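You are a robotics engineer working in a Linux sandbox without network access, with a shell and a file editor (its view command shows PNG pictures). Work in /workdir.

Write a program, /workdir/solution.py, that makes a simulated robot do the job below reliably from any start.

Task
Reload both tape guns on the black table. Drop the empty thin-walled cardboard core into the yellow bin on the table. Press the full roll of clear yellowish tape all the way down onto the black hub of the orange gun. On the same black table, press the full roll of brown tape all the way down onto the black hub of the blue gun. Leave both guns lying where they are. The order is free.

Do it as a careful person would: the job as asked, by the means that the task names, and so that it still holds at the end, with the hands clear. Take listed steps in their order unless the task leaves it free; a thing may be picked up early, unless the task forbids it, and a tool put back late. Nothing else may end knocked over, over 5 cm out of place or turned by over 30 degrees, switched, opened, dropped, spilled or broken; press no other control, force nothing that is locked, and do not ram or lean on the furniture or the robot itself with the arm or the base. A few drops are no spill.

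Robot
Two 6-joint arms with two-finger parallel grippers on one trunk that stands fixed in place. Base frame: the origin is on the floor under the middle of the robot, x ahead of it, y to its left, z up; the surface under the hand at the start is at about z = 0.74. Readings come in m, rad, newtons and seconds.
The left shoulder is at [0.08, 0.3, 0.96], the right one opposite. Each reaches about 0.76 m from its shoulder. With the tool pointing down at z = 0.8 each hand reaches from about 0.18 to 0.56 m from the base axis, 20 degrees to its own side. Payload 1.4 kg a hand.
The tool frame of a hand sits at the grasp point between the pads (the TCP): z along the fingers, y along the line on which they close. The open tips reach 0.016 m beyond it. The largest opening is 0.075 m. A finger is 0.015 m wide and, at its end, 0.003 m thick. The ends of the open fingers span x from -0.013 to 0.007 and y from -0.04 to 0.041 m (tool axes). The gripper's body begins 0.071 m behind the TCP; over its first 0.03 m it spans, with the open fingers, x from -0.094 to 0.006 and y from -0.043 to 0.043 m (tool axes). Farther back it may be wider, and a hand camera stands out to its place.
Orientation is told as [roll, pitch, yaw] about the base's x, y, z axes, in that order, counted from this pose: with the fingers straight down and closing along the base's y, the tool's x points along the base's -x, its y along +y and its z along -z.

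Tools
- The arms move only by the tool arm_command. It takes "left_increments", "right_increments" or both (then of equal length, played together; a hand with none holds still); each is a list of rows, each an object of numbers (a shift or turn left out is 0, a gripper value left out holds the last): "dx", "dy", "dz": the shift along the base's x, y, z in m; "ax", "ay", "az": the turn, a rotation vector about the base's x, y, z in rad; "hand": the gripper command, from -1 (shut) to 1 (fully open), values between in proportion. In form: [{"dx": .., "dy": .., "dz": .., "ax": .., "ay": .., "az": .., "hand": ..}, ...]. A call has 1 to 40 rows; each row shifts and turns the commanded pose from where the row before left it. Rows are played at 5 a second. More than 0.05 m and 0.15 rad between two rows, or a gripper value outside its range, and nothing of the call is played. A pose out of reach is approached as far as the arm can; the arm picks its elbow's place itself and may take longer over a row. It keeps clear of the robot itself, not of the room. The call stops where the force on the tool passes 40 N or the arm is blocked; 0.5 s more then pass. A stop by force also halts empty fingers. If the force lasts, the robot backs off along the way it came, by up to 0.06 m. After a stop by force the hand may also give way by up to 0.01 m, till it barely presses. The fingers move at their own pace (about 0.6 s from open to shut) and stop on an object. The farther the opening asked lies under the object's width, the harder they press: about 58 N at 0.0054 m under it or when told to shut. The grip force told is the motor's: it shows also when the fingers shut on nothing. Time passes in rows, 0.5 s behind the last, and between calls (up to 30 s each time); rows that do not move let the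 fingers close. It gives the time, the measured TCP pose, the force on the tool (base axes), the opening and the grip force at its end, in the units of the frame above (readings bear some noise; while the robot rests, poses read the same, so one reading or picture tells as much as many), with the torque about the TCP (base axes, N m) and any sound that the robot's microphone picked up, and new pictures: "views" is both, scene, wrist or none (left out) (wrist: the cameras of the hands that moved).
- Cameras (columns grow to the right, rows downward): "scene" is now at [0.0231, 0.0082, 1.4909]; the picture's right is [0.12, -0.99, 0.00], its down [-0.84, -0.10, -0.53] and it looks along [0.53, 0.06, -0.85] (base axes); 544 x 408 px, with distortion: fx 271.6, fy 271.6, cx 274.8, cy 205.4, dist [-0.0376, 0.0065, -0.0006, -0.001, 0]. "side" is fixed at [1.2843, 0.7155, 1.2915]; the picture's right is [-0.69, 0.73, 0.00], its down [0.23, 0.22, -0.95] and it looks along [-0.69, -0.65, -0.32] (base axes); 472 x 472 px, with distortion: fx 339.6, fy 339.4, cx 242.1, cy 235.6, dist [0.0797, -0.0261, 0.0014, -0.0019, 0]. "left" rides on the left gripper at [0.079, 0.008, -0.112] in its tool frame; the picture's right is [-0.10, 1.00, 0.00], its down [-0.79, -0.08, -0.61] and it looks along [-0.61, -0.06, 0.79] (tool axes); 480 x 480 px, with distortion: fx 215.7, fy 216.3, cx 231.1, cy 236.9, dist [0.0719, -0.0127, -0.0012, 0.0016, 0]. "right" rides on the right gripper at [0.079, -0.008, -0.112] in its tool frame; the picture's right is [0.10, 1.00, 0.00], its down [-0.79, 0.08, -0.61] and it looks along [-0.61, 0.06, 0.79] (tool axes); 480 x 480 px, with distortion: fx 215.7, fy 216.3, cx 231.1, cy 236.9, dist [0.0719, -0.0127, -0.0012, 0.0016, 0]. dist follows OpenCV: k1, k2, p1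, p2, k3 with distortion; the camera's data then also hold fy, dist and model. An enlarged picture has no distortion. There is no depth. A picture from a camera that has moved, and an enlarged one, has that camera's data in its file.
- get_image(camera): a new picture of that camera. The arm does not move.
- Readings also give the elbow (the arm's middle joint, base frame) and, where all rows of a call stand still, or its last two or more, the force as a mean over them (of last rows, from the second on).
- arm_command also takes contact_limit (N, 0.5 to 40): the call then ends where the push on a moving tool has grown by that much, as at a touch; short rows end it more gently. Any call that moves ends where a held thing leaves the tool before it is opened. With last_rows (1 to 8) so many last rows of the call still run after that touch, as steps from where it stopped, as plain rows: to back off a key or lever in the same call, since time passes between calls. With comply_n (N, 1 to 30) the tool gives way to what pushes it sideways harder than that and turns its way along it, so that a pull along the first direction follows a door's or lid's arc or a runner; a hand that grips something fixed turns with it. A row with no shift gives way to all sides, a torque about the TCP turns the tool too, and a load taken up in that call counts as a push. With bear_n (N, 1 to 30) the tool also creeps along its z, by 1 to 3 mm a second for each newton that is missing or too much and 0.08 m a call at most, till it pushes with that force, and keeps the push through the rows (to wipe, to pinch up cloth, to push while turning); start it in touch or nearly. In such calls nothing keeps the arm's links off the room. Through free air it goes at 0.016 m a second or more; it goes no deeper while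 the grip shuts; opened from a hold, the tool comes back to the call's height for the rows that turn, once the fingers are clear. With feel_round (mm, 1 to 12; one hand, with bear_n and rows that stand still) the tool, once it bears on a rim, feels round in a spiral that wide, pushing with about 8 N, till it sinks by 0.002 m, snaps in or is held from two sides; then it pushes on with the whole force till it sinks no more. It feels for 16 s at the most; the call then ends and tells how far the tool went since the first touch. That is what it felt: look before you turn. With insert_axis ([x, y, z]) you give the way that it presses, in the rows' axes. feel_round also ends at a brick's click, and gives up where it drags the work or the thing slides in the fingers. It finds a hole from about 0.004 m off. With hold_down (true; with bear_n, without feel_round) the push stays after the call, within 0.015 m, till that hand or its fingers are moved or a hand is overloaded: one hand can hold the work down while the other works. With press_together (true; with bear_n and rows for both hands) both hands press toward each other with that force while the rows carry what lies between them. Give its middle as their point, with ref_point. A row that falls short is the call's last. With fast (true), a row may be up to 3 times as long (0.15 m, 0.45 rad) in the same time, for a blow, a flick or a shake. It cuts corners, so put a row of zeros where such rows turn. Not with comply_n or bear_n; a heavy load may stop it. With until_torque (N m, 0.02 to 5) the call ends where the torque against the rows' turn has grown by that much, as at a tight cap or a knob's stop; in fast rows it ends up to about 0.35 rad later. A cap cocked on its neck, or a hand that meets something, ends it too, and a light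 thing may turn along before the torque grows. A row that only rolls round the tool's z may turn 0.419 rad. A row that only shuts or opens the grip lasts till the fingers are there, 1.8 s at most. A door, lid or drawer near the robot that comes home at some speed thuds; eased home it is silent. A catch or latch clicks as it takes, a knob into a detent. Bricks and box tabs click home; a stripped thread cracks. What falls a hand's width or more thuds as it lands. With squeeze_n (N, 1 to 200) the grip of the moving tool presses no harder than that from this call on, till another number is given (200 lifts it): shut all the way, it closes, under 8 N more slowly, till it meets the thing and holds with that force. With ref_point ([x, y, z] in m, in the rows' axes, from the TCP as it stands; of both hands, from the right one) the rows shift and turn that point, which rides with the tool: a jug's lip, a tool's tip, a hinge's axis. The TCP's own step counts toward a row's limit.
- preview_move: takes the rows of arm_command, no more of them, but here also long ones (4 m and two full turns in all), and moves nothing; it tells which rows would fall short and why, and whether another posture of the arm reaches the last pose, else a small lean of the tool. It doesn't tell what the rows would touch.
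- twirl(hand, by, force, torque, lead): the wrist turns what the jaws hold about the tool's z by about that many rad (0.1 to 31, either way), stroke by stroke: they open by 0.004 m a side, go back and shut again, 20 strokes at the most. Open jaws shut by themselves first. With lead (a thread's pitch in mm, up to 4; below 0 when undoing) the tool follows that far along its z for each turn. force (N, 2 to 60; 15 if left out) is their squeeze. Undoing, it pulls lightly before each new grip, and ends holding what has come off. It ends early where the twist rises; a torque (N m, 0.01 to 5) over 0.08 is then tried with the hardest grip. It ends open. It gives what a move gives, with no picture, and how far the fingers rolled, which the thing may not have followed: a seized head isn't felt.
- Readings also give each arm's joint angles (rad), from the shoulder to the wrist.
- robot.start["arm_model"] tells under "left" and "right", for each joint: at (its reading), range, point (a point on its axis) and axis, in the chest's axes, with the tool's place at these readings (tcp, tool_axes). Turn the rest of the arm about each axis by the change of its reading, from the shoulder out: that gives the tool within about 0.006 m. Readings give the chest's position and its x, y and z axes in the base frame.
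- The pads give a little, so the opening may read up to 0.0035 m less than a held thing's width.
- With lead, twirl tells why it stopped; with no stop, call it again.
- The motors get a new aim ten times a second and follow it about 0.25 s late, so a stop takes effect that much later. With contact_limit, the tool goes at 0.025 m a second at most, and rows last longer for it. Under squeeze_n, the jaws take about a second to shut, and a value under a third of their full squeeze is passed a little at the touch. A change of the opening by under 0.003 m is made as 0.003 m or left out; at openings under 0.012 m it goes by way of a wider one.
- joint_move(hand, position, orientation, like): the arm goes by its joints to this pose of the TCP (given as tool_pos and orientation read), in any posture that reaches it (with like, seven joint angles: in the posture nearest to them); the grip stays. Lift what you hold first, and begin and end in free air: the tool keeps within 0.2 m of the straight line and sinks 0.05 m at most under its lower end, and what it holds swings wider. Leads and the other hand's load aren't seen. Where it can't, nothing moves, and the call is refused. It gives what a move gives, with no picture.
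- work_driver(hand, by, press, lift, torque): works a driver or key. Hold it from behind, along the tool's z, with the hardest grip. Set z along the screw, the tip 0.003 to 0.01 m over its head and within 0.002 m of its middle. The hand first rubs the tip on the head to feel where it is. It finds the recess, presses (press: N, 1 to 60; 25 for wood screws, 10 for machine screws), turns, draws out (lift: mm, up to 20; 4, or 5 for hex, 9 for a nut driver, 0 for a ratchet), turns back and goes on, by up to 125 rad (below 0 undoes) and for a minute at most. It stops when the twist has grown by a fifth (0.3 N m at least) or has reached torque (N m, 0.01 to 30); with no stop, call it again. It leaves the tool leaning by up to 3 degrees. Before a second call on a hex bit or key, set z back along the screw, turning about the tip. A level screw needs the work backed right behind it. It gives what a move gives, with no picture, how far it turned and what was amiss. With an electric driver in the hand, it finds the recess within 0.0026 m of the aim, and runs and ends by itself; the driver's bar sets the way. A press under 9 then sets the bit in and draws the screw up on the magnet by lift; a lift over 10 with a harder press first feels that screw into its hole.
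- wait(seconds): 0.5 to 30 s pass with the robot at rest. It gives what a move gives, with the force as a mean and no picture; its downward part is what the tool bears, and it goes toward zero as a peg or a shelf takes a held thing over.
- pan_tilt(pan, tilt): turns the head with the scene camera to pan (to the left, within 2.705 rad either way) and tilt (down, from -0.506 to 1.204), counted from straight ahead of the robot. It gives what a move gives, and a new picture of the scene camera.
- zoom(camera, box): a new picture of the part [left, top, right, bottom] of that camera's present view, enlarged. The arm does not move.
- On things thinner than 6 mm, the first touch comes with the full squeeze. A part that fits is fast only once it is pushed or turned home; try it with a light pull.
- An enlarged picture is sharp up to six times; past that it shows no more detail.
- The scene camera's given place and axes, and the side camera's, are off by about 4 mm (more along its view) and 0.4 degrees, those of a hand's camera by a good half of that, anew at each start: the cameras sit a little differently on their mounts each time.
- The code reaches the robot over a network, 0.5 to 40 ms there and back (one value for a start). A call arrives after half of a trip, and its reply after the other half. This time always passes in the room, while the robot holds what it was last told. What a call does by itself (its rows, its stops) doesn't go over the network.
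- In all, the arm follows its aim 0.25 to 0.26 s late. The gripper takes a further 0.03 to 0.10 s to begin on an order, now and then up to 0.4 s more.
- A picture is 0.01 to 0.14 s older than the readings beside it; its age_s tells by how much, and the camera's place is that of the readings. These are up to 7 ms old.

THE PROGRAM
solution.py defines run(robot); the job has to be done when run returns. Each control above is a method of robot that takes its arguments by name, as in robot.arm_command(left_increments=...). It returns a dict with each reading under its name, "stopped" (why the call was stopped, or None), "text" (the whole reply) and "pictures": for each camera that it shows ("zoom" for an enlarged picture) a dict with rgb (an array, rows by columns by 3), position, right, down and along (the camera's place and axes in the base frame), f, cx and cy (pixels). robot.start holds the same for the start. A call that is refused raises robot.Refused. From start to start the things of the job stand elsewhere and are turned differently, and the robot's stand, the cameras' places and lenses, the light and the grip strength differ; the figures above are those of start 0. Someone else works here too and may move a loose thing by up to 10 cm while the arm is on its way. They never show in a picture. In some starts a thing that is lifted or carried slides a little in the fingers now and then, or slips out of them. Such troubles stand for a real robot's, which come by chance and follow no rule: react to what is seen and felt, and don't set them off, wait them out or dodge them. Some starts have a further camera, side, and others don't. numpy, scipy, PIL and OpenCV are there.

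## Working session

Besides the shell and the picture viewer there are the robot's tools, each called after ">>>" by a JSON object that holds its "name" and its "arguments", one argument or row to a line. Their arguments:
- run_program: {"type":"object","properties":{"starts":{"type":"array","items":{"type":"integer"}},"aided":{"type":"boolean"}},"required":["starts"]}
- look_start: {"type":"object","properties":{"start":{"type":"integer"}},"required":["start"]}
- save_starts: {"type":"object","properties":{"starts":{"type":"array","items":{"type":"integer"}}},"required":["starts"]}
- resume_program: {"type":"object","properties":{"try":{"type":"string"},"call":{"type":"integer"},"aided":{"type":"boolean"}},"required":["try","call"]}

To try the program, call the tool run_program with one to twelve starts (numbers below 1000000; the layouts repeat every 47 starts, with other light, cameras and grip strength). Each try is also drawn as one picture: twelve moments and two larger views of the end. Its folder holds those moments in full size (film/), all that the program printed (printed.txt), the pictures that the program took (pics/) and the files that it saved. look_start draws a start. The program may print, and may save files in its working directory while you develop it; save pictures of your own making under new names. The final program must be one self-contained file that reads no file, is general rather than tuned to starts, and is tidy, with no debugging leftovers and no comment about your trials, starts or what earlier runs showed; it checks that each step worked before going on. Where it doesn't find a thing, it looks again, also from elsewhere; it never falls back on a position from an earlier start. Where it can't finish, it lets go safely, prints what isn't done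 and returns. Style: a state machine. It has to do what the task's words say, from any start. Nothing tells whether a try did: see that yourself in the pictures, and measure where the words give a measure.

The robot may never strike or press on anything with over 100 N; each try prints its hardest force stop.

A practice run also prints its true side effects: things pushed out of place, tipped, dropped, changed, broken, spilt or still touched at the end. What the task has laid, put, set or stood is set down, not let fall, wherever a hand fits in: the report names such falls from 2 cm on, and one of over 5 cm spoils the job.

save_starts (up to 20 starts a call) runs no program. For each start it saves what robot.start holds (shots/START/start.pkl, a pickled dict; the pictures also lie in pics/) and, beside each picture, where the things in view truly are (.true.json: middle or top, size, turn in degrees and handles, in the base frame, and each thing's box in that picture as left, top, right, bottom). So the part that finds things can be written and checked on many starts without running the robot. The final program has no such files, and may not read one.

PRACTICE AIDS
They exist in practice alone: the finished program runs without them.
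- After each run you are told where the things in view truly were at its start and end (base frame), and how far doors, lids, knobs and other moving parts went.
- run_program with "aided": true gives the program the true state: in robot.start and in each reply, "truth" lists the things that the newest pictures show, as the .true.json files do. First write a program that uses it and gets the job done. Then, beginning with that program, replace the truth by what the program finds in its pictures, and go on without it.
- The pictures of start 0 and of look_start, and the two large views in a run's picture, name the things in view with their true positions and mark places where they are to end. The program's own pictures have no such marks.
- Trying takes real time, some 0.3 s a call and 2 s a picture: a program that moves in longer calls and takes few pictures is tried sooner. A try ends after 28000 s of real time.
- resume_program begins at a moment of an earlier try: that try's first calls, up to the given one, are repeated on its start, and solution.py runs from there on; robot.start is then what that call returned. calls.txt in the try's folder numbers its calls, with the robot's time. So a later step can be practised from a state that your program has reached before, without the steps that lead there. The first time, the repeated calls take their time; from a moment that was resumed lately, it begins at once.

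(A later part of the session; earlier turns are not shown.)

```bash
cd /workdir; cat src/g_job.py
```

```text
# ---------------------------------------------------------------- the job

HEAD_TILT = 0.95
HEAD_POSES = [(0.0, HEAD_TILT), (0.6, HEAD_TILT), (-0.6, HEAD_TILT), (0.0, 0.7), (0.0, 1.2)]
MOST_TRIES = 6
MOST_SETBACKS = 24
SEATED_WITHIN = 0.003
CORE_PATCH = 400
TOUCH_FORCE, MOUNT_FORCE, PRESS_FORCE = 8.0, 16.0, 14.0
UNDONE = {"core": "the empty core is not in the yellow bin",
          "clear": "the clear roll is not pressed home on the orange gun",
          "brown": "the brown roll is not pressed home on the blue gun"}


class State(Enum):
    SURVEY = auto()
    CHOOSE = auto()
    APPROACH = auto()
    GRASP = auto()
    DROP = auto()
    ALIGN = auto()
    MOUNT = auto()
    STAND = auto()
    PRESS = auto()
    RECOVER = auto()
    END = auto()


class Job:
    """The state machine. Each state is a method that returns the next state or raises a Setback."""

    def __init__(self, robot):
        self.link = Link(robot)
        self.arms = [Arm(self.link, name) for name in ("left", "right")]
        self.eyes = Eyes(self.link)
        self.world = World()
        self.kind = self.arm = self.errand = self.held = self.empty_bin = None
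        self.finished = set()
        self.tries = Counter()
        self.setbacks = []

    def run(self):
        state = State.SURVEY
        while state is not State.END:
            try:
                state = getattr(self, state.name.lower())()
            except Setback as setback:
                print(f"{state.name.lower()}: {setback}")
                self.setbacks.append(state)
                state = State.RECOVER if len(self.setbacks) < MOST_SETBACKS + 4 else State.END
        for kind, text in UNDONE.items():
            if not self.done(kind):
                print(f"Not done: {text}.")

    # -- what several states share

    def done(self, kind):
        rim, height = self.world.tubes.get(kind), self.world.over_seat(kind)
        if kind == "core":
            return self.world.in_bin(rim.centre) if rim else kind in self.finished
        return kind in self.finished and height is not None and height < SEATED_WITHIN

    def travel(self, arm, goal, opening=None, without=()):
        arm.play(plan_way(arm, self.world, goal, without), opening, still=1)
        arm.lead = np.zeros(6)
        arm.learn(*goal)

    def park(self):
        for arm in self.arms:
            if gap_xy(arm.pose[0], arm.rest[0]) > 0.05:
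                self.travel(arm, arm.rest, without=[self.kind])
                arm.told = arm.pose

    def rim_near(self, view, rim, **options):
        return find_rim(view, rim.centre, rim.normal, full=self.kind != "core", **options)

    def sight(self, rim, within):
        """A tube by the hand camera: its rim as the arm must aim for it, and the hand's skew."""
        seen = self.rim_near(self.eyes.from_hand(self.arm), rim, within=0.03, lean=0.12)
        if seen:
            skew, position = turn_onto(rim.normal, seen.normal), self.arm.pose[0]
            centre = position + skew.T @ (seen.centre - position)
            note('bias', (centre - rim.centre) * 1000, np.degrees(turn_vector(skew)), seen.support)
            if np.linalg.norm(centre - rim.centre) < within:
                return Rim(centre, rim.normal), skew
        raise Setback(f"the {self.kind} tube isn't where it was")

    def check_hold(self):
        """See that the tube is in the fingers, and measure how it lies there."""
        arm = self.arm
        if not arm.pinches(self.kind):
            raise Setback(f"the {self.kind} tube isn't in the hand")
        if arm.load.in_sight:
            position, axes = arm.pose
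            seen = self.rim_near(self.eyes.from_hand(arm), arm.load.rim(position, axes), least=0.35, lean=0.2)
            if seen is None:
                raise Setback(f"the {self.kind} tube isn't seen in the hand")
            arm.load = Load(self.kind, (seen.centre - position) @ axes, seen.normal @ axes)
            note('load', arm.load.centre * 1000, np.degrees(arm.load.normal), 'depth', (arm.load.centre - TIP) @ arm.load.normal * 1000, seen.support)

    def held_rim(self):
        """The held tube's rim as the head camera sees it, or None."""
        expected = self.arm.load.rim(*self.arm.pose)
        return self.rim_near(self.eyes.close_up(expected.centre, 0.08), expected, within=0.025, lean=0.2)

    def let_go(self, play):
        """Open the fingers on a tube that has its support, and draw them out of it."""
        arm = self.arm
        arm.relax()
        arm.grip(wall(self.kind) + play)
        arm.load = None
        arm.rise(0.06)

    # -- the states

    def survey(self):
        """Take the arms out of the way and look at the whole table."""
        self.park()
        last, world = self.world, World()
        if self.empty_bin is not None:
            self.eyes.overview()
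            hidden = (self.empty_bin > 0.5) & (self.eyes.bin_mouth(last.bin) < 0.25)
            self.empty_bin = None
            note('core patch', hidden.sum())
            if hidden.sum() > CORE_PATCH:
                self.finished.add("core")
        wanted = set(RADIUS) - (self.finished & {"core"})
        for pan, tilt in HEAD_POSES:
            self.eyes.aim(pan, tilt)
            world.bin = world.bin or self.eyes.find_bin()
            self.eyes.find_tubes(world, wanted)
            for colour in GUN_OF.values():
                gun = world.guns.get(colour) or self.eyes.find_gun(colour, last.guns.get(colour))
                if gun:
                    world.guns[colour] = gun
            if world.bin and len(world.guns) == len(GUN_OF) and wanted <= set(world.tubes):
                break
        self.world = world
        return State.CHOOSE

    def choose(self):
        """Pick the next step from what the table shows."""
        world = self.world
        todo = [kind for kind in RADIUS if kind in world.tubes and not self.done(kind) and self.tries[kind] < MOST_TRIES
                and (world.bin if kind == "core" else GUN_OF[kind] in world.guns) and len(self.setbacks) < MOST_SETBACKS]
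        for kind in todo:
            if world.over_seat(kind) is not None:
                self.kind = kind
                self.tries[kind] += 1
                return State.PRESS
        for relay in (False, True):
            for kind in todo:
                self.errand = plan_errand(self.arms, world, kind, self.eyes.whole.position, relay)
                if self.errand:
                    self.kind, self.arm = kind, self.errand.arm
                    self.finished.discard(kind)
                    self.tries[kind] += 1
                    self.face_goal()
                    return State.APPROACH
        return State.END

    def face_goal(self):
        """Turn the head to where the tube is to go, and take a fresh look at that place."""
        goal = self.world.bin if self.kind == "core" else self.world.guns[GUN_OF[self.kind]]
        self.eyes.aim(bearing(goal.foot), HEAD_TILT)
        if self.kind == "core":
            self.empty_bin = self.eyes.bin_mouth(goal)
        else:
            foot = self.eyes.knob_near(goal.foot, GUN_OF[self.kind])
            if foot is None:
                raise Setback(f"the {GUN_OF[self.kind]} gun's hub isn't where it was")
            goal.foot = foot

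    def approach(self):
        """Bring the open fingers round the tube's wall, guided by the hand camera."""
        arm, load, axes, rim = self.arm, self.errand.load, self.errand.axes, self.world.tubes[self.kind]
        self.travel(arm, pose_for(load, rim.centre + HOVER * rim.normal, axes), wall(self.kind) + GRASP_PLAY)
        for leeway, height, within in ((0.04, 0.04, 0.005), (0.012, 0.0, 0.003)):
            rim, skew = self.sight(rim, leeway)
            arm.settle(pose_for(load, rim.centre + height * rim.normal, axes)[0], skew @ axes, within)
        if load.in_sight:
            rim, _ = self.sight(rim, 0.012)
        miss = pose_for(load, rim.centre, axes)[0] - arm.pose[0]
        note('miss', miss * 1000, arm.lead * 1000)
        if np.linalg.norm(miss) > 0.009:
            raise Setback("the fingers don't get down beside the wall")
        return State.GRASP

    def grasp(self):
        """Shut the fingers, lift a little and see that the tube came along."""
        arm = self.arm
        arm.grip(0.0)
        if not arm.pinches(self.kind):
            raise Setback(f"the fingers shut to {arm.gap * 1000:.0f} mm, which isn't the wall")
        arm.load = self.errand.load
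        arm.rise(0.05)
        self.check_hold()
        return {"bin": State.DROP, "hub": State.ALIGN, "table": State.STAND}[self.errand.goal]

    def drop(self):
        """Carry the core into the bin's mouth and let it go."""
        arm = self.arm
        cost, way = plan_drop(arm, self.world, arm.load, self.eyes.whole.position)
        if not np.isfinite(cost):
            raise Setback("the bin can't be reached with this hold")
        position, axes, sink = way
        self.travel(arm, (position + sink * UP, axes), without=["core"])
        if self.eyes.has_moved(self.world.bin.foot, "yellow"):
            raise Setback("the bin isn't where it was")
        self.check_hold()
        seen = self.held_rim()
        if seen:
            position = position + arm.load.rim(*arm.pose).centre - seen.centre
        note('drop shift', (position - way[0]) * 1000, 'sink', sink, 'aim', self.world.bin.to_own(way[0] + axes @ (arm.load.centre - 0.036 * arm.load.normal)) * 1000)
        for share in (0.5, 0.0):
            arm.steer(position + share * sink * UP, axes)
        arm.grip(DROP_OPENING)
        arm.grip(0.0)
        if arm.pinches("core"):
            raise Setback("the core hangs on a finger")
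        arm.load = None
        arm.rise(sink)
        return State.SURVEY

    def align(self):
        """Carry the roll over its hub and line it up, guided by the head camera."""
        arm, colour = self.arm, GUN_OF[self.kind]
        hub = self.world.guns[colour].foot
        cost, axes = plan_mount(arm, self.world, arm.load, self.eyes.whole.position)
        if not np.isfinite(cost):
            raise Setback("the hub can't be reached with this hold")
        self.travel(arm, pose_for(arm.load, standing_at(hub, 0.14).centre, axes), without=[self.kind])
        if self.eyes.has_moved(hub, colour):
            raise Setback(f"the {colour} gun isn't where it was")
        self.check_hold()
        for attempt, height in enumerate((0.125, 0.11, 0.096, 0.084, 0.084, 0.084, 0.096, 0.084, 0.084, 0.084, 0.084)):
            rim = self.held = self.held_rim()
            if rim is None:
                raise Setback(f"the head camera doesn't see the held {self.kind} roll")
            note('align', (rim.foot - hub) * 1000, np.degrees(rim.normal[:2]), rim.support)
            leeway = max(1.0, attempt / 6)
            if rim.foot[2] < TABLE + 0.092 and gap_xy(rim.foot, hub) < 0.0025 * leeway and rim.tilt < 0.025 * leeway:
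                return State.MOUNT
            (position, axes), straight = arm.pose, turn_onto(rim.normal, UP)
            arm.steer(hub + height * UP + straight @ (position - rim.foot), straight @ axes)
        raise Setback("the roll can't be lined up with the hub")

    def mount(self):
        """Push the roll down over the hub as far as the inner finger can go, and let it go."""
        arm = self.arm
        lowest = max(HUB_TOP - TUBE_HEIGHT + (arm.load.centre - TIP) @ arm.load.normal, SEAT)
        left = arm.push_down(self.held.foot[2] - TABLE - lowest, MOUNT_FORCE)
        note('mount left', left * 1000)
        if lowest + left > 0.045:
            raise Setback("the roll jams on top of the hub")
        self.let_go(RELEASE_PLAY)
        return State.SURVEY

    def stand(self):
        """Set the held tube down on the free place nearest to the errand's spot."""
        arm = self.arm
        for spot in sorted([self.errand.spot, *free_spots(self.world, self.kind)], key=lambda s: gap_xy(s, self.errand.spot)):
            cost, axes = plan_stand(arm, self.world, arm.load, spot)
            if np.isfinite(cost):
                goal = pose_for(arm.load, standing_at(spot, 0.045).centre, axes)
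                self.travel(arm, goal, without=[self.kind])
                arm.steer(*goal)
                arm.push_down(0.09, TOUCH_FORCE)
                self.let_go(GRASP_PLAY)
                return State.SURVEY
        raise Setback("no free place is within reach")

    def press(self):
        """Press on the roll's face with both fingertips."""
        rim = self.world.tubes[self.kind]
        options = [(plan_press(arm, self.world, self.kind, rim), arm) for arm in self.arms]
        (cost, axes, offset), arm = min(options, key=lambda option: option[0][0])
        if not np.isfinite(cost):
            raise Setback("no hand reaches the roll to press it")
        self.arm = arm
        self.travel(arm, (rim.centre + offset + HOVER * UP, axes), OPEN)
        for leeway, height in ((0.04, 0.035), (0.012, 0.012)):
            rim, skew = self.sight(rim, leeway)
            arm.settle(rim.centre + offset + height * UP, skew @ axes, 0.005)
        arm.push_down(0.1, PRESS_FORCE * (1.7 if self.kind in self.finished else 1.0))
        note('pressed', arm.push, (arm.pose[0] - rim.centre - offset) * 1000)
        arm.relax()
        arm.rise(0.06)
        self.finished.add(self.kind)
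        return State.SURVEY

    def recover(self):
        """Get the hand clear after a setback; a tube that is still held is set down first."""
        arm = self.arm
        if arm is None or gap_xy(arm.pose[0], arm.rest[0]) < 0.05:
            return State.SURVEY
        if arm.load and arm.pinches(self.kind):
            if self.setbacks[-2:] != [State.STAND] * 2:
                self.errand.spot = self.world.tubes[self.kind].foot
                if arm.push > TOUCH_FORCE:
                    arm.relax()
                arm.rise(0.05)
                return State.STAND
            arm.push_down(0.3, TOUCH_FORCE)
        if arm.opening == 0:
            self.let_go(GRASP_PLAY)
        else:
            arm.relax()
            arm.rise(0.06)
        return State.SURVEY


def run(robot):
    Job(robot).run()
```

```bash
cd /workdir; cat src/a_base.py src/b_vision.py src/c_things.py
```

```text
"""Reload two tape guns and drop the spent core into the bin.

The head camera finds the things and guides each roll onto its hub; the hand cameras
guide the grasps. Every tube is taken by its wall. The job runs as a state machine that
surveys the table after each step and picks the next one from what it sees.
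"""
from collections import Counter
from dataclasses import dataclass, field
from enum import Enum, auto

import cv2
import numpy as np
from scipy.ndimage import map_coordinates, maximum_filter
from scipy.optimize import least_squares, minimize
from scipy.spatial.transform import Rotation, Slerp

# Sizes of the things, in metres.
TABLE = 0.740
TUBE_HEIGHT = 0.072
BORE = 0.0384
CARD = 0.0421
RADIUS = {"core": CARD, "clear": 0.058, "brown": 0.056}
TAPE_EDGE, TAPE_INSET = 0.0579, 0.0006
SEAT = 0.0063
HUB_TOP = 0.072
KNOB_TOP = 0.0893
BIN_SIZE = np.array([0.235, 0.150, 0.125])
GUN_OF = {"clear": "orange", "brown": "blue"}

# Openings of the gripper: the widest, and the play beside a wall when taking it and letting it go.
OPEN = 0.075
GRASP_PLAY = 0.026
RELEASE_PLAY = 0.016
DROP_OPENING = 0.03

# The least scores at which a knob and the bin count as found.
KNOB_MATCH = 0.58
BIN_MATCH = 0.95

UP = np.array([0.0, 0.0, 1.0])
FINGERS_DOWN = np.diag([-1.0, 1.0, -1.0])


# ---------------------------------------------------------------- geometry

def wall(kind):
    return RADIUS[kind] - BORE


def unit(v):
    return v / np.maximum(np.linalg.norm(v, axis=-1, keepdims=True), 1e-12)


def turn(vector):
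    return Rotation.from_rotvec(vector).as_matrix()


def turn_vector(matrix):
    return Rotation.from_matrix(matrix).as_rotvec()


def turn_onto(a, b):
    """The smallest rotation that takes the unit vector a to b."""
    return turn(unit(np.cross(a, b)) * angle_between(a, b))


def angle_between(a, b):
    return float(np.arctan2(np.linalg.norm(np.cross(a, b)), a @ b))


def flat(v):
    return np.asarray(v) * [1.0, 1.0, 0.0]


def gap_xy(a, b):
    return float(np.linalg.norm(flat(a - b)))


def heading(angle):
    angle = np.asarray(angle, float)
    return np.stack([np.cos(angle), np.sin(angle), np.zeros_like(angle)], -1)


def bearing(v):
    return float(np.arctan2(v[1], v[0]))


def spokes(normal, count):
    """Unit vectors evenly spread round a normal."""
    return heading(np.arange(count) * 2 * np.pi / count) @ turn_onto(UP, normal).T


def grid(*axes):
    return np.stack(np.meshgrid(*axes, indexing="ij"), -1)


def span(half, step):
    count = int(round(half / step))
    return np.arange(-count, count + 1) * step


def peaks(score, apart, count):
    """Indices of the highest local maxima of an array."""
    found = np.argwhere((score == maximum_filter(score, apart)) & (score > 0))
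    return [tuple(i) for i in sorted(found, key=lambda i: -score[tuple(i)])[:count]]


# ---------------------------------------------------------------- seeing

class View:
    """A picture together with its camera."""

    def __init__(self, picture):
        self.rgb = np.asarray(picture["rgb"], np.float32)
        self.white = self.rgb.min(axis=2)
        self.size = np.array(self.white.shape[::-1])
        self.position = np.array(picture["position"], float)
        axes = np.array([picture["right"], picture["down"], picture["along"]], float).T
        self.axes = Rotation.from_matrix(axes).as_matrix()
        self.focal = np.array([picture["f"], picture.get("fy", picture["f"])], float)
        self.middle = np.array([picture["cx"], picture["cy"]], float)
        self.dist = np.array(picture.get("dist", np.zeros(5)), float)

    def project(self, points):
        local = (np.asarray(points, float) - self.position) @ self.axes
        depth = np.maximum(local[..., 2], 1e-3)
        x, y = (np.clip(local[..., i] / depth, -1.8, 1.8) for i in (0, 1))
        k1, k2, p1, p2, k3 = self.dist
        r = x * x + y * y
        gain = 1 + r * (k1 + r * (k2 + r * k3))
        bent = np.stack([x * gain + 2 * p1 * x * y + p2 * (r + 2 * x * x),
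                         y * gain + p1 * (r + 2 * y * y) + 2 * p2 * x * y], -1)
        return bent * self.focal + self.middle

    def shows(self, points, margin=0):
        pixels = self.project(points)
        return ((pixels >= margin) & (pixels <= self.size - 1 - margin)).all(-1)

    def pixel_size(self, point):
        return float((point - self.position) @ self.axes[:, 2] / self.focal[0])

    def at_pixels(self, image, pixels, mode="nearest"):
        return map_coordinates(image, [pixels[..., 1], pixels[..., 0]], order=1, mode=mode)

    def sample(self, image, points):
        return self.at_pixels(image, self.project(points), "constant")

    def colours_at(self, pixels):
        return np.stack([self.at_pixels(self.rgb[..., i], pixels, "constant") for i in range(3)], -1)

    def colours(self, points):
        return self.colours_at(self.project(points))


def blur(image, sigma):
    return cv2.GaussianBlur(image, (0, 0), sigma)


@dataclass
class Rim:
    """The bright cardboard circle at a tube's end; support is the share of it that was seen."""
    centre: np.ndarray
    normal: np.ndarray
    support: float = 1.0

    @property
    def tilt(self):
        return angle_between(self.normal, UP)

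    @property
    def foot(self):
        return self.centre - TUBE_HEIGHT * self.normal


def ridge_image(view, sigma):
    """Thin bright lines, relative to their surroundings."""
    wide = blur(view.white, 3 * sigma)
    return np.clip((blur(view.white, sigma) - wide) / (wide + 20), -0.3, 0.3)


def rim_guesses(view, places, normal, sigma, apart, count):
    """Those of a grid of places round which a rim-sized bright circle shows best."""
    ridge = ridge_image(view, sigma)
    circle = (BORE + CARD) / 2 * spokes(normal, 32)
    score = sum(view.sample(ridge, places + offset) for offset in circle) / len(circle)
    return [places[i] for i in peaks(score, apart, count)]


def crossings(pixels, reach, strength):
    """Where a strength peaks along the normals of a closed curve: whether it does, the pixels, the normals."""
    across = unit((np.roll(pixels, -1, 0) - np.roll(pixels, 1, 0))[:, ::-1] * [1, -1])
    shifts = span(reach, 0.25)
    values, least = strength(pixels[:, None] + across[:, None] * shifts[:, None], across[:, None])
    rows, best = np.arange(len(values)), values.argmax(1)
    seen = (best > 0) & (best < len(shifts) - 1)
    best = np.clip(best, 1, len(shifts) - 2)
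    before, top, after = (values[rows, best + i] for i in (-1, 0, 1))
    shift = shifts[best] + 0.125 * (before - after) / np.minimum(before - 2 * top + after, -1e-6)
    return seen & (top > least[rows, best]), pixels + across * shift[:, None], across


def card_band(view, centre, out, reach):
    """Where the cardboard band lies round a supposed rim: brighter than the bore, and unlike what is outside."""
    inner, outer = view.project(centre + BORE * out), view.project(centre + CARD * out)

    def strength(pixels, across):
        width = ((outer - inner)[:, None] * across).sum(-1, keepdims=True)
        half, outward = np.maximum(abs(width) / 2, 1.0), np.sign(width) * across
        bore, first, last, beyond = (view.colours_at(pixels + offset * outward)
                                     for offset in (-half - 0.9, 0.9 - half, half - 0.9, half + 0.9))
        rise, fall = first.min(-1) - bore.min(-1), last.min(-1) - beyond.min(-1)
        fall = np.maximum(fall, 0.25 * np.linalg.norm(last - beyond, axis=-1) * (half[..., 0] > 1.7))
        return np.sqrt(np.maximum(rise, 0) * fall), 5 + 0.07 * first.min(-1)

    return crossings((inner + outer) / 2, reach, strength)


def colour_edge(view, circle, reach):
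    """Where the colour changes most round a supposed circle."""
    def strength(pixels, across):
        a, b = (view.colours_at(pixels + side * across) for side in (-1.2, 1.2))
        return np.linalg.norm(a - b, axis=-1), 8 + 0.04 * np.linalg.norm(a + b, axis=-1)

    return crossings(view.project(circle), reach, strength)


def refine_rim(view, centre, normal, full):
    """Fit a rim's place and tilt; of a full roll, the outer edges of the tape are fitted as well."""
    frame = turn_onto(UP, normal)
    out = spokes(normal, 90)
    near = out @ unit(view.position - centre) > 0.05
    band = (CARD - BORE) / view.pixel_size(centre)
    circles = [((BORE + CARD) / 2 * out, True)]
    if full:
        circles += [(TAPE_EDGE * out - TAPE_INSET * normal, True), (TAPE_EDGE * out - (TUBE_HEIGHT - TAPE_INSET) * normal, near)]
    points = np.concatenate([circle for circle, _ in circles])
    visible = np.concatenate([np.broadcast_to(shown, len(out)) for _, shown in circles])
    state = np.zeros(5)

    def pose(x):
        return centre + x[:3] * 0.01, turn(frame[:, :2] @ x[3:] * 0.12)

    for reach in (max(1.3 * band, 5), max(0.8 * band, 3.5), 3, 2):
        place, tilt = pose(state)
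        found = [card_band(view, place, out @ tilt.T, reach)]
        found += [colour_edge(view, place + circle @ tilt.T, reach) for circle, _ in circles[1:]]
        seen, pixels, across = map(np.concatenate, zip(*found))
        seen &= visible
        if seen[:len(out)].sum() < 20:
            return None

        def misses(x):
            place, tilt = pose(x)
            off = (view.project(place + points[seen] @ tilt.T) - pixels[seen]) * across[seen]
            return np.r_[off.sum(1), 0.1 * x[:3], 0.3 * x[3:]]

        fit = least_squares(misses, state, loss="cauchy", f_scale=reach / 6, max_nfev=20)
        state = fit.x
    place, tilt = pose(state)
    return Rim(place, tilt @ normal, float((abs(fit.fun[:-5]) < 0.6).sum() / visible.sum()))


def find_rim(view, centre, normal=UP, within=0.02, least=0.4, full=False, lean=0.0):
    """The best rim near a supposed one, or None; with lean, tilts that far from the supposed one are tried too."""
    frame = turn_onto(UP, unit(centre - view.position))
    layers = span(within, 0.04 * np.linalg.norm(centre - view.position))
    places = centre + grid(span(within, 0.0015), span(within, 0.0015), layers) @ frame.T
    sigma = max(0.0013 / view.pixel_size(centre), 1.0)
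    tilts = [normal] + ([*unit(normal + 0.5 * lean * spokes(normal, 6)), *unit(normal + lean * spokes(normal, 10))] if lean else [])
    best = None
    for tilt in tilts:
        guesses = rim_guesses(view, places, tilt, sigma, 3, 3) + rim_guesses(view, places[:, :, len(layers) // 2], tilt, sigma, 3, 1)
        for guess in guesses:
            rim = refine_rim(view, guess, tilt, full)
            if rim and rim.support >= (best.support if best else least) and np.linalg.norm(rim.centre - centre) < 2 * within:
                best = rim
                if best.support > 0.7:
                    return best
        if best and best.support > 0.55:
            break
    return best

def tube_kind(view, rim):
    """Tell the tubes apart by what lies just outside the cardboard."""
    out = spokes(rim.normal, 48)
    card = np.median(view.colours(rim.centre + (BORE + CARD) / 2 * out), axis=0)
    wound = view.colours(rim.centre + 0.049 * out) / np.maximum(card, 1)
    red, green, _ = np.median(wound, axis=0)
    if np.quantile(wound[:, 0], 0.35) < 0.36:
        return "core"
    return "brown" if red > 1.08 * green else "clear"


def paint(rgb, colour):
    """How much each pixel is of a gun's or the bin's colour, from 0 to 1."""
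    red, green, blue = np.moveaxis(rgb, -1, 0)
    if colour == "orange":
        share = (red - 1.2 * green) / (red + 25) / 0.3
    elif colour == "blue":
        share = ((blue - red) / (blue + 40) - 0.25) / 0.25 * (green > 0.3 * blue)
    else:
        share = ((np.minimum(red, green) - blue) / (np.maximum(red, green) + 25) - 0.3) / 0.3
    return np.clip(share, 0, 1).astype(np.float32)


def gun_guesses(view, places, colour):
    step = abs(places[1, 0, 0] - places[0, 0, 0])
    colours = view.colours(places)
    bright = np.clip(colours.max(-1) / 150, 0, 1)
    score = blur(paint(colours, colour) * bright, 0.04 / step)
    return [places[i] for i in peaks(score - 0.01, int(0.12 / step), 3)]


def knob_pattern(lean, step):
    """A hub's top as seen on the plane of its knob; lean is the shift per unit of depth."""
    xy = grid(span(0.045, step), span(0.045, step))

    def disc(radius, depth):
        return np.linalg.norm(xy - lean * depth, axis=-1) < radius

    nut, washer = disc(0.0055, -0.002), disc(0.0078, 0.0)
    knob = np.any([disc(0.0113, depth) for depth in np.linspace(0, 0.011, 6)], axis=0)
    mask = (disc(0.026, 0.017) | disc(0.0135, 0.0)).astype(np.float32)
    colour = (knob & ~washer & ~nut).astype(np.float32)
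    white = np.maximum(nut, 0.4 * washer).astype(np.float32)
    return blur(colour, 0.0007 / step), blur(white, 0.0007 / step), mask


def find_knob(view, around, within, colour):
    """The middle of a hub's knob on the level of `around`, and how well it matches."""
    step = 0.0005 if within < 0.05 else 0.001
    sight = view.position - around
    pattern, white, mask = knob_pattern(sight[:2] / sight[2], step)
    offsets = span(within + 0.045, step)
    places = around + grid(offsets, offsets, [0.0])[:, :, 0]
    colours = view.colours(places)

    def match(image, template):
        image = image + 0.02 * (np.indices(image.shape).sum(0) % 2).astype(np.float32)
        return np.nan_to_num(cv2.matchTemplate(image, template, cv2.TM_CCOEFF_NORMED, mask=mask))

    score = (match(paint(colours, colour), pattern) + match(colours.min(-1) / 255, white)) / 2
    row, column = np.unravel_index(score.argmax(), score.shape)
    return places[row + len(mask) // 2, column + len(mask) // 2], float(score.max())


def gun_heading(view, hub, colour):
    """Which way a gun lies: the turn that best lays its painted parts on its colour."""
    handle = [(x, 0.27 * x - 0.027 + side, 0.055) for x in np.linspace(0.11, 0.2, 7) for side in (-0.013, 0.013)]
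    head = [(x, y, 0.082) for x in (0.025, 0.035, 0.06, 0.07) for y in (-0.092, -0.108)]
    plate = [(x, y, 0.003) for x in (0.03, 0.05) for y in (-0.05, -0.07)]
    parts = np.array(handle + head + plate)
    painted = blur(paint(view.rgb, colour), 0.004 / view.pixel_size(hub))
    angles = np.radians(np.arange(0.0, 360.0, 2.0))
    return max(angles, key=lambda a: view.sample(painted, hub + parts @ turn(a * UP).T).mean())


def bin_outline():
    """Corners of the bin in its own frame: x runs from its low end to its high end."""
    length, width, height = BIN_SIZE / [2, 2, 1]
    side = [(-length, 1.0, height), (length, 1.0, height), (length, 0.94, 0.0),
            (-length + 0.028, 0.94, 0.0), (-length + 0.012, 0.97, 0.068)]
    corners = np.array([(x, sign * y * width, z) for sign in (1, -1) for x, y, z in side])
    edges = [(i + k, (i + 1) % 5 + k) for k in (0, 5) for i in range(5)] + [(i, i + 5) for i in (1, 2, 3, 4)]
    return corners, np.array(edges)


class BinFinder:
    """Scores poses (x, y, turn) of the bin against a picture."""

    def __init__(self, view, level):
        self.view, self.level = view, level
        self.yellow = paint(view.rgb, "yellow") * np.clip(view.rgb[..., 0] / 70, 0, 1)
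        self.corners, self.edges = bin_outline()

    def placed(self, pose):
        return np.array([pose[0], pose[1], self.level]) + self.corners @ turn(pose[2] * UP).T

    def outline(self, pose):
        pixels = self.view.project(self.placed(pose)).astype(np.float32)
        return cv2.convexHull(pixels)[:, 0]

    def patch_score(self, pose):
        """Yellow within the outline, less what yellow lies just outside it."""
        hull = self.outline(pose)
        share = np.linspace(0.1, 0.9, 5)[:, None, None]
        border = (hull * share + np.roll(hull, -1, 0) * (1 - share)).reshape(-1, 2)
        weight = np.tile(np.linalg.norm(hull - np.roll(hull, -1, 0), axis=1), 5) + 1e-6
        middle = np.average(border, axis=0, weights=weight)
        levels = [np.average(self.view.at_pixels(self.yellow, middle + (border - middle) * k, "constant"), weights=weight)
                  for k in (0.4, 0.75, 0.93, 1.08, 1.2)]
        return float(np.mean(levels[:3]) - np.mean(levels[3:]))

    def edge_score(self, pose, image, reach):
        """The share of the bin's visible edges that the picture shows."""
        ends = self.view.project(self.placed(pose))[self.edges]
        sight = (self.view.position - [pose[0], pose[1], self.level]) @ turn(pose[2] * UP)
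        left, right = sight[1] > 0.075, sight[1] < -0.075
        high, low = sight[0] > 0.117, sight[0] < -0.117
        visible = np.array([1, left or high, left, left or low, 1, 1, right or high, right, right or low, 1,
                            1, high, low, not high or left or right], float)
        along = ends[:, 1] - ends[:, 0]
        across = unit(along[:, ::-1] * [1, -1]) * reach
        points = ends[:, None, 0] + along[:, None] * np.linspace(0.06, 0.94, 14)[:, None]
        step = sum(abs(self.view.at_pixels(c, points + across[:, None]) - self.view.at_pixels(c, points - across[:, None]))
                   for c in image)
        return float(np.average(np.tanh(step / 0.25).mean(1), weights=visible * np.linalg.norm(along, axis=1) + 1e-6))

    def guesses(self, places):
        step = abs(places[1, 0, 0] - places[0, 0, 0])
        yellow = self.view.sample(self.yellow, places)
        score = blur(yellow, 0.05 / step) - 0.8 * blur(yellow, 0.13 / step)
        return [places[i] for i in peaks(score, int(0.12 / step), 4)]

    def fit(self, around):
        """The best pose near a place, and its score."""
        def polish(score, pose, size):
            simplex = np.vstack([pose, pose + np.diag([size, size, 8 * size])])
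            options = dict(initial_simplex=simplex, xatol=size / 15, fatol=1e-3, maxfev=90)
            result = minimize(lambda p: -score(p), pose, method="Nelder-Mead", options=options)
            return result.x, -result.fun

        pixel = self.view.pixel_size(around)
        logs = [np.log(self.view.rgb[..., i] + 25) for i in (0, 2)]
        coarse, fine = (max(size / pixel, 0.7) for size in (0.003, 0.001))
        images = {sigma: [blur(c, sigma) for c in logs] for sigma in (coarse, fine)}
        rough = [polish(self.patch_score, np.array([around[0], around[1], a]), 0.03) for a in np.arange(8) * np.pi / 4]
        best = None
        for pose, _ in sorted(rough, key=lambda item: -item[1])[:4]:
            for sigma, size in ((coarse, 0.008), (fine, 0.003)):
                pose, score = polish(lambda p: self.edge_score(p, images[sigma], 1.5 * sigma) + self.patch_score(p), pose, size)
            if best is None or score > best[1]:
                best = pose, score
        return best
```

```bash
cd /workdir; cat src/d_arm.py src/e_world.py
```

```text
# ---------------------------------------------------------------- the arms

CAMERA = np.array([0.079, 0.0, -0.112])


class Setback(Exception):
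    """A step did not go as planned."""


def tool_axes(yaw, pitch):
    """Tool axes for fingers that close level and lean forward by pitch along a heading."""
    yaw, pitch = np.broadcast_arrays(yaw, pitch)
    ahead, cos, sin = heading(yaw), np.cos(pitch)[..., None], np.sin(pitch)[..., None]
    return np.stack([-cos * ahead - sin * UP, np.cross(UP, ahead), sin * ahead - cos * UP], -1)


def apply(axes, vector):
    return (axes @ np.asarray(vector)[..., None])[..., 0]


class Linkage:
    """Closed-form kinematics of an arm, in the angles swing, shoulder, elbow, bend, lean, roll."""

    def __init__(self, model, chest):
        joints = [0, 1, 3, 4, 5, 6]
        point = np.array(model["point"])[joints] + chest
        axis = unit(np.array(model["axis"])[joints])
        tcp, axes = np.array(model["tcp"]) + chest, np.array(model["tool_axes"]).T
        wrist = point[5] + axis[5] * ((point[4] - point[5]) @ axis[5])
        self.base = np.array([point[0, 0], point[0, 1], point[1, 2]])
        self.offset = gap_xy(point[1], point[0])
        self.upper, self.fore, self.link = np.linalg.norm(np.diff([*point[1:4], wrist], axis=0), axis=1)
        self.wrist = (wrist - tcp) @ axes
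        now = self.angles(tcp, axes)
        sense = []
        for i in range(6):
            nudge = turn(0.01 * axis[i])
            sense.append(np.sign(self.angles(point[i] + nudge @ (tcp - point[i]), nudge @ axes)[i] - now[i]))
        ranges = np.array(model["range"])[joints] - np.array(model["at"])[joints, None]
        self.low, self.high = np.sort(now[:, None] + np.array(sense)[:, None] * ranges, axis=1).T
        self.low[2] = max(self.low[2], 0.25)

    def angles(self, position, axes):
        wrist = position + apply(axes, self.wrist) - self.base
        swing = np.arctan2(wrist[..., 1], wrist[..., 0])
        ahead, fingers = heading(swing), axes[..., 2]
        pitch = np.arctan2((fingers * ahead).sum(-1), -fingers[..., 2])
        lean = np.arcsin(np.clip((fingers * np.cross(UP, ahead)).sum(-1), -1, 1))
        out = np.hypot(wrist[..., 0], wrist[..., 1]) - self.offset - self.link * np.sin(pitch)
        rise = wrist[..., 2] + self.link * np.cos(pitch)
        cosine = (out ** 2 + rise ** 2 - self.upper ** 2 - self.fore ** 2) / (2 * self.upper * self.fore)
        elbow = np.arccos(np.clip(cosine, -1, 1)) - np.maximum(cosine - 1, 0)
        shoulder = np.arctan2(out, rise) - np.arctan2(self.fore * np.sin(elbow), self.upper + self.fore * np.cos(elbow))
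        back = tool_axes(swing, pitch)[..., 0]
        roll = np.arctan2((axes[..., 0] * np.cross(fingers, back)).sum(-1), (axes[..., 0] * back).sum(-1))
        return np.stack([swing, shoulder, elbow, np.pi - pitch - shoulder - elbow, lean, roll], -1)

    def joints(self, angles):
        """Places of the shoulder, the elbow, the forearm's end and the wrist."""
        ahead = heading(angles[..., 0])
        slopes = np.cumsum(angles[..., 1:4], -1)[..., None]
        links = np.array([self.upper, self.fore, self.link])[:, None] * (np.sin(slopes) * ahead[..., None, :] + np.cos(slopes) * UP)
        shoulder = (self.base + self.offset * ahead)[..., None, :]
        return np.concatenate([shoulder, shoulder + np.cumsum(links, -2)], -2)

    def pose(self, angles):
        level = tool_axes(angles[..., 0], np.pi - angles[..., 1:4].sum(-1))
        axes = level @ Rotation.from_euler("XZ", angles[..., 4:] * [-1, 1]).as_matrix()
        return self.joints(angles)[..., 3, :] - apply(axes, self.wrist), axes

    def slack(self, position, axes):
        """How far the joint nearest to its end is from it; below zero the pose is out of reach."""
        angles = self.angles(position, axes)
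        return np.minimum(angles - self.low, self.high - angles).min(-1)

    def nearest(self, position, axes):
        """The pose itself or, where that is out of reach, one close to it."""
        if self.slack(position, axes) >= 0:
            return position, axes
        angles = self.angles(position, axes)
        angles[1:4] += np.array([-0.5, 1.0, -0.5]) * max(self.low[2] - angles[2], 0)
        return self.pose(np.clip(angles, self.low, self.high))


@dataclass
class Load:
    """A tube in the fingers: its rim's centre and normal in the tool's axes."""
    kind: str
    centre: np.ndarray
    normal: np.ndarray

    @property
    def in_sight(self):
        """Whether the hand camera stands far enough above the rim to measure it."""
        return (CAMERA - self.centre) @ self.normal > 0.03

    def rim(self, position, axes):
        return Rim(position + apply(axes, self.centre), apply(axes, self.normal))

    def balls(self):
        out, size = spokes(self.normal, 12), 0.012
        rings = [self.centre - depth * self.normal + (RADIUS[self.kind] - size) * out for depth in (size, TUBE_HEIGHT - size)]
        rings.append(self.centre - (TUBE_HEIGHT - size) * self.normal + 0.02 * out[::3])
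        return np.pad(np.concatenate(rings), ((0, 0), (0, 1)), constant_values=size)


def hand_balls(opening):
    """Balls (x, y, z, radius) that fill the gripper and its camera, in the tool's axes."""
    finger = [(0.003, 0.002, 0.012, 0.004), (-0.006, 0.002, 0.012, 0.004), (0.001, 0.004, -0.006, 0.006),
              (-0.014, 0.003, -0.006, 0.005), (-0.001, 0.008, -0.026, 0.009), (-0.024, 0.006, -0.026, 0.008),
              (-0.004, 0.012, -0.047, 0.012), (-0.04, 0.01, -0.047, 0.012), (-0.006, 0.016, -0.068, 0.014),
              (-0.045, 0.014, -0.068, 0.014), (-0.084, 0.008, -0.068, 0.011)]
    fingers = [(x, side * (opening / 2 + y), z, r) for side in (1, -1) for x, y, z, r in finger]
    body = [(x, y, -0.09, 0.022) for x in (-0.015, -0.045, -0.075) for y in (-0.024, 0.024)]
    wrist = [(-0.044, 0, -0.13, 0.034), (-0.044, 0, -0.17, 0.04)]
    camera = [(0.02, 0, -0.126, 0.01), (0.05, 0, -0.124, 0.01), (0.085, 0, -0.12, 0.026)]
    return np.array(fingers + body + wrist + camera)


class Arm:
    """One arm: what it was last told, what it reads, and its moves."""

    def __init__(self, link, name):
        self.link, self.name = link, name
        self.linkage = Linkage(link.reply["arm_model"][name], np.array(link.reply["chest position"]))
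        self.load = None
        self.opening = OPEN
        self.told = self.pose
        self.lead = np.zeros(6)
        outward = np.sign(self.linkage.base[1]) * 1.45
        self.rest = flat(self.linkage.base) + 0.26 * heading(outward) + (TABLE + 0.235) * UP, tool_axes(outward, 0.0)

    @property
    def pose(self):
        reply = self.link.reply
        axes = Rotation.from_euler("xyz", reply[self.name + "_orientation"]).as_matrix() @ FINGERS_DOWN
        return np.array(reply[self.name + "_tool_pos"], float), axes

    @property
    def gap(self):
        return self.link.reply[self.name + "_finger_gap"]

    @property
    def push(self):
        return self.link.reply[self.name + "_wrist_force"][2]

    def pinches(self, kind):
        """Whether the fingers are shut on something as thick as that tube's wall."""
        return self.opening == 0 and max(wall(kind) - 0.005, 0.002) < self.gap < wall(kind) + 0.005

    def balls(self, position, axes, opening, load=None):
        """The hand, and what it holds, as balls in the base frame."""
        local = hand_balls(opening) if load is None else np.vstack([hand_balls(opening), load.balls()])
        return position[..., None, :] + local[:, :3] @ np.swapaxes(axes, -1, -2), local[:, 3]

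    def play(self, poses, opening=None, still=0):
        """Send the tool through the poses, a row each, then stand for some rows."""
        rows, (position, axes) = [], self.told
        for next_position, next_axes in (self.linkage.nearest(*pose) for pose in poses):
            step = np.r_[next_position - position, turn_vector(next_axes @ axes.T)]
            parts = int(max(np.linalg.norm(step[:3]) / 0.049, np.linalg.norm(step[3:]) / 0.148)) + 1
            rows += [dict(zip(("dx", "dy", "dz", "ax", "ay", "az"), map(float, step / parts))) for _ in range(parts)]
            position, axes = next_position, next_axes
        rows += [{"dx": 0.0} for _ in range(still)]
        if opening is not None:
            rows[0]["hand"] = float(np.clip(2 * opening / OPEN - 1, -1, 1))
            self.opening = opening
        for first in range(0, len(rows), 40):
            reply = self.link.call("arm_command", **{self.name + "_increments": rows[first:first + 40]})
            if reply["stopped"] or "as far as the arm can" in reply["text"]:
                self.told, self.lead = self.pose, np.zeros(6)
                raise Setback(f"the {self.name} arm stopped: {reply['stopped'] or 'out of reach'}")
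        self.told = position, axes

    def line(self, position, axes, pace=0.02, opening=None, still=1):
        """Tell the tool a straight way to a pose."""
        start, start_axes = self.told
        spin = turn_vector(axes @ start_axes.T)
        count = int(max(np.linalg.norm(position - start) / pace, np.linalg.norm(spin) / 0.08)) + 1
        shares = np.arange(1, count + 1) / count
        self.play([(start + (position - start) * s, turn(spin * s) @ start_axes) for s in shares], opening, still)

    def steer(self, position, axes, pace=0.012):
        """Move to a pose, leading the soft joints by what they fell short the last time."""
        self.line(position + self.lead[:3], turn(self.lead[3:]) @ axes, pace)
        return self.learn(position, axes)

    def settle(self, position, axes, within=0.003):
        """Steer to a pose until the tool is there; gives what it still misses."""
        for _ in range(4):
            miss = self.steer(position, axes)
            if abs(miss[:3]).max() < within:
                break
        return miss

    def learn(self, position, axes):
        """Add to the lead how far the tool is from a pose that it was to reach."""
        reached, reached_axes = self.pose
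        miss = np.r_[position - reached, turn_vector(axes @ reached_axes.T)]
        limit = np.repeat([0.035, 0.1], 3)
        self.lead = np.clip(self.lead + miss, -limit, limit)
        return miss

    def take_lead(self):
        """Take the lead from what the tool is told now; gives the tool's pose."""
        self.lead = np.zeros(6)
        self.learn(*self.told)
        return self.pose

    def rise(self, height):
        """Go straight up, at first in short steps that hold the tool to its line."""
        position, axes = self.take_lead()
        for step in (0.01, 0.02, height):
            self.steer(position + step * UP, axes, pace=0.015)

    def push_down(self, distance, force):
        """Sink straight by a distance, or until the tool presses with a force; gives the distance left."""
        position, axes = self.take_lead()
        left, ordered, lift = distance, 0.0, self.lead[2]
        while left > 0.003:
            lag = ordered - (distance - left)
            if lag > 0.06 or (lag > 0.012 and self.push > force):
                break
            ordered += min(left, 0.01)
            self.lead[2] = lift
            self.steer(position - ordered * UP, axes, pace=0.006)
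            left = distance - (position[2] - self.pose[0][2])
        return left

    def relax(self):
        """Stop straining against what the tool rests on."""
        self.line(*self.pose)
        self.lead = np.zeros(6)

    def grip(self, opening):
        self.play([], opening, still=4)


class Link:
    """The robot, with its newest readings."""

    def __init__(self, robot):
        self.robot, self.reply = robot, robot.start

    def call(self, name, **arguments):
        try:
            reply = getattr(self.robot, name)(**arguments)
        except self.robot.Refused as refusal:
            raise Setback(f"{name} was refused: {refusal}") from refusal
        if "left_tool_pos" in reply:
            self.reply = reply
        return reply


# ---------------------------------------------------------------- the table

# Upright blocks (x0, y0, x1, y1, radius, height) in a gun's frame, whose origin is its hub.
HUB_BLOCKS = [(0, 0, 0, 0, 0.04, HUB_TOP), (0, 0, 0, 0, 0.012, 0.097)]
GUN_BLOCKS = [(0.086, 0.003, 0.086, -0.053, 0.006, 0.079), (0.035, -0.1, 0.062, -0.099, 0.021, 0.084),
              (0.08, -0.088, 0.1, -0.068, 0.006, 0.08), (0.1, -0.068, 0.118, -0.075, 0.004, 0.08),
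              (0.02, -0.114, -0.025, -0.122, 0.003, 0.08), (0.105, -0.002, 0.198, 0.026, 0.021, 0.058)]
# The robot's own plate, arm feet and mast, in the base frame.
ROBOT_BLOCKS = [(0.06, -0.34, 0.06, 0.34, 0.107, 0.853), (0.147, -0.425, 0.147, 0.425, 0.02, 0.853),
                (0.06, 0.3, 0.06, 0.3, 0.055, 1.0), (0.06, -0.3, 0.06, -0.3, 0.055, 1.0), (0, 0, 0, 0, 0.05, 1.6)]


@dataclass
class Placed:
    """Where a gun's hub or the bin's middle stands on the table, and which way it lies."""
    foot: np.ndarray
    heading: float

    def to_base(self, points):
        return self.foot + np.asarray(points, float) @ turn(self.heading * UP).T

    def to_own(self, points):
        return (points - self.foot) @ turn(self.heading * UP)

    def blocks(self, own):
        return [(*self.to_base([x0, y0, 0])[:2], *self.to_base([x1, y1, 0])[:2], radius, TABLE + height)
                for x0, y0, x1, y1, radius, height in own]


@dataclass
class World:
    """What was last seen of the things."""
    tubes: dict = field(default_factory=dict)
    guns: dict = field(default_factory=dict)
    bin: Placed = None

    def blocks(self, without=()):
        blocks = list(ROBOT_BLOCKS)
        for kind, rim in self.tubes.items():
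            if kind not in without:
                top = rim.centre[2] + RADIUS[kind] * np.sin(rim.tilt)
                blocks.append((*rim.centre[:2], *rim.foot[:2], RADIUS[kind], top))
        for colour, gun in self.guns.items():
            blocks += gun.blocks(GUN_BLOCKS + ([] if colour in without else HUB_BLOCKS))
        if self.bin:
            x, y, height = BIN_SIZE / [2, 2, 1] - [0.003, 0.003, 0]
            corners = [(x, y), (-x, y), (-x, -y), (x, -y)]
            blocks += self.bin.blocks([(*corners[i - 1], *corners[i], 0.004, height) for i in range(4)])
        return np.array(blocks)

    def clearance(self, centres, radii, without=()):
        """The least distance from sets of balls to the table and what stands on it."""
        x, y, z = np.moveaxis(centres, -1, 0)
        least = z - TABLE
        for x0, y0, x1, y1, radius, top in self.blocks(without):
            dx, dy = x1 - x0, y1 - y0
            share = np.clip(((x - x0) * dx + (y - y0) * dy) / (dx * dx + dy * dy + 1e-12), 0, 1)
            beside, above = np.hypot(x - x0 - share * dx, y - y0 - share * dy) - radius, z - top
            outside = np.hypot(np.maximum(beside, 0), np.maximum(above, 0))
            least = np.minimum(least, outside + np.minimum(np.maximum(beside, above), 0))
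        return (least - radii).min(-1)

    def in_bin(self, point):
        return self.bin is not None and bool((abs(self.bin.to_own(point)[:2]) < BIN_SIZE[:2] / 2).all())

    def over_seat(self, kind):
        """How far a roll on its own hub is from being home; None if it isn't on it."""
        rim, gun = self.tubes.get(kind), self.guns.get(GUN_OF.get(kind))
        if rim is None or gun is None or gap_xy(rim.foot, gun.foot) > 0.012 or rim.foot[2] > TABLE + HUB_TOP - 0.005:
            return None
        return rim.foot[2] - TABLE - SEAT


class Eyes:
    """The cameras. The head camera is levelled on the rims that stand on the table."""

    def __init__(self, link):
        self.link = link
        self.shift, self.twist = np.zeros(3), np.eye(3)
        self.levelled = False
        self.whole = None

    def corrected(self, picture):
        view = View(picture)
        view.position, view.axes = view.position + view.axes @ self.shift, view.axes @ self.twist
        return view

    def aim(self, pan, tilt):
        self.whole = self.corrected(self.link.call("pan_tilt", pan=float(pan), tilt=float(tilt))["pictures"]["scene"])
        return self.whole

    def overview(self):
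        self.whole = self.corrected(self.link.call("get_image", camera="scene")["pictures"]["scene"])
        return self.whole

    def close_up(self, point, half):
        """An enlarged head picture that shows at least `half` metres round a point."""
        size = self.whole.size
        box = size / size[1] * np.clip(half / self.whole.pixel_size(point), size[1] / 12, size[1] / 2)
        middle = np.clip(self.whole.project(point), box, size - box)
        corners = [int(round(v)) for v in np.r_[middle - box, middle + box]]
        return self.corrected(self.link.call("zoom", camera="scene", box=corners)["pictures"]["zoom"])

    def from_hand(self, arm):
        return View(self.link.call("get_image", camera=arm.name)["pictures"][arm.name])

    def level(self, rims):
        """Find the head camera's error in height and tilt from rims known to stand on the table."""
        view = self.whole

        def misses(x):
            tilt = turn(np.r_[x[1:], 0])
            heights = [view.position[2] + x[0] + (tilt @ (rim.centre - view.position))[2] - TABLE - TUBE_HEIGHT for rim in rims]
            leans = np.ravel([(tilt @ rim.normal)[:2] for rim in rims])
            return np.r_[np.array(heights) / 0.0007, leans / 0.0025, x / [0.006, 0.008, 0.008]]

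        x = least_squares(misses, np.zeros(3), x_scale=0.005, loss="soft_l1").x
        tilt = turn(np.r_[x[1:], 0])
        self.shift, self.twist = x[0] * view.axes[2], view.axes.T @ tilt @ view.axes
        for rim in rims:
            rim.centre, rim.normal = view.position + x[0] * UP + tilt @ (rim.centre - view.position), tilt @ rim.normal
        view.position, view.axes = view.position + x[0] * UP, tilt @ view.axes
        self.levelled = True

    @staticmethod
    def places(height, step):
        return grid(np.arange(0.15, 1.0, step), span(0.85, step), [TABLE + height])[:, :, 0]

    def find_tubes(self, world, wanted):
        """Add the standing tubes of this view to the world, until the wanted kinds are there."""
        found = []
        for guess in rim_guesses(self.whole, self.places(TUBE_HEIGHT + 0.003, 0.0025), UP, 0.7, 15, len(RADIUS) + 3):
            if wanted <= set(world.tubes):
                break
            view = self.close_up(guess, 0.09)
            rim = find_rim(view, guess, within=0.025, least=0.6)
            if rim and abs(rim.foot[2] - TABLE - 0.03) < 0.06:
                kind = "core" if world.in_bin(rim.centre) else tube_kind(view, rim)
                if world.tubes.setdefault(kind, rim) is rim and rim.tilt < 0.04 and abs(rim.foot[2] - TABLE) < 0.02:
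                    found.append(rim)
        if found and not self.levelled:
            self.level(found)

    def knob_near(self, foot, colour, within=0.03):
        """A hub's foot from a close look at its knob, or None."""
        top = flat(foot) + (TABLE + KNOB_TOP) * UP
        view = self.close_up(top, within + 0.04)
        if within > 0.05:
            top, score = find_knob(view, top, within, colour)
            if score < KNOB_MATCH or not view.shows(top, 30):
                return None
            within = 0.006
        top, score = find_knob(view, top, within, colour)
        return top - KNOB_TOP * UP if score >= KNOB_MATCH else None

    def find_gun(self, colour, last=None):
        foot = self.knob_near(last.foot, colour) if last else None
        for guess in [] if foot is not None else gun_guesses(self.whole, self.places(0.05, 0.005), colour):
            foot = self.knob_near(guess, colour, 0.16)
            if foot is not None:
                break
        return None if foot is None else Placed(foot, gun_heading(self.whole, foot, colour))

    def find_bin(self):
        finder = BinFinder(self.whole, TABLE)
        for guess in finder.guesses(self.places(0.07, 0.005)):
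            pose, score = finder.fit(guess)
            if score >= BIN_MATCH:
                return Placed(np.r_[pose[:2], TABLE], pose[2])
        return None

    def bin_mouth(self, placed):
        """How yellow each square millimetre of the bin's opening looks."""
        own = grid(span(BIN_SIZE[0] / 2 - 0.008, 0.001), span(BIN_SIZE[1] / 2 - 0.008, 0.001), BIN_SIZE[2:])[:, :, 0]
        view = self.close_up(placed.foot + BIN_SIZE[2] * UP, 0.14)
        return blur(paint(view.colours(placed.to_base(own)), "yellow"), 1.5)

    def has_moved(self, foot, colour):
        """Whether a thing's colour shows round it where it didn't in the last whole picture."""
        places = foot + grid(span(0.3, 0.004), span(0.3, 0.004), [0.05])[:, :, 0]
        before, now = (blur(paint(view.colours(places), colour), 1.0) for view in (self.whole, self.overview()))
        new = (now > 0.6) & (maximum_filter(before, 5) < 0.2)
        note('new paint', colour, new.sum(), (before > 0.6).sum())
        return new.sum() > 20 + 0.15 * (before > 0.6).sum()
```

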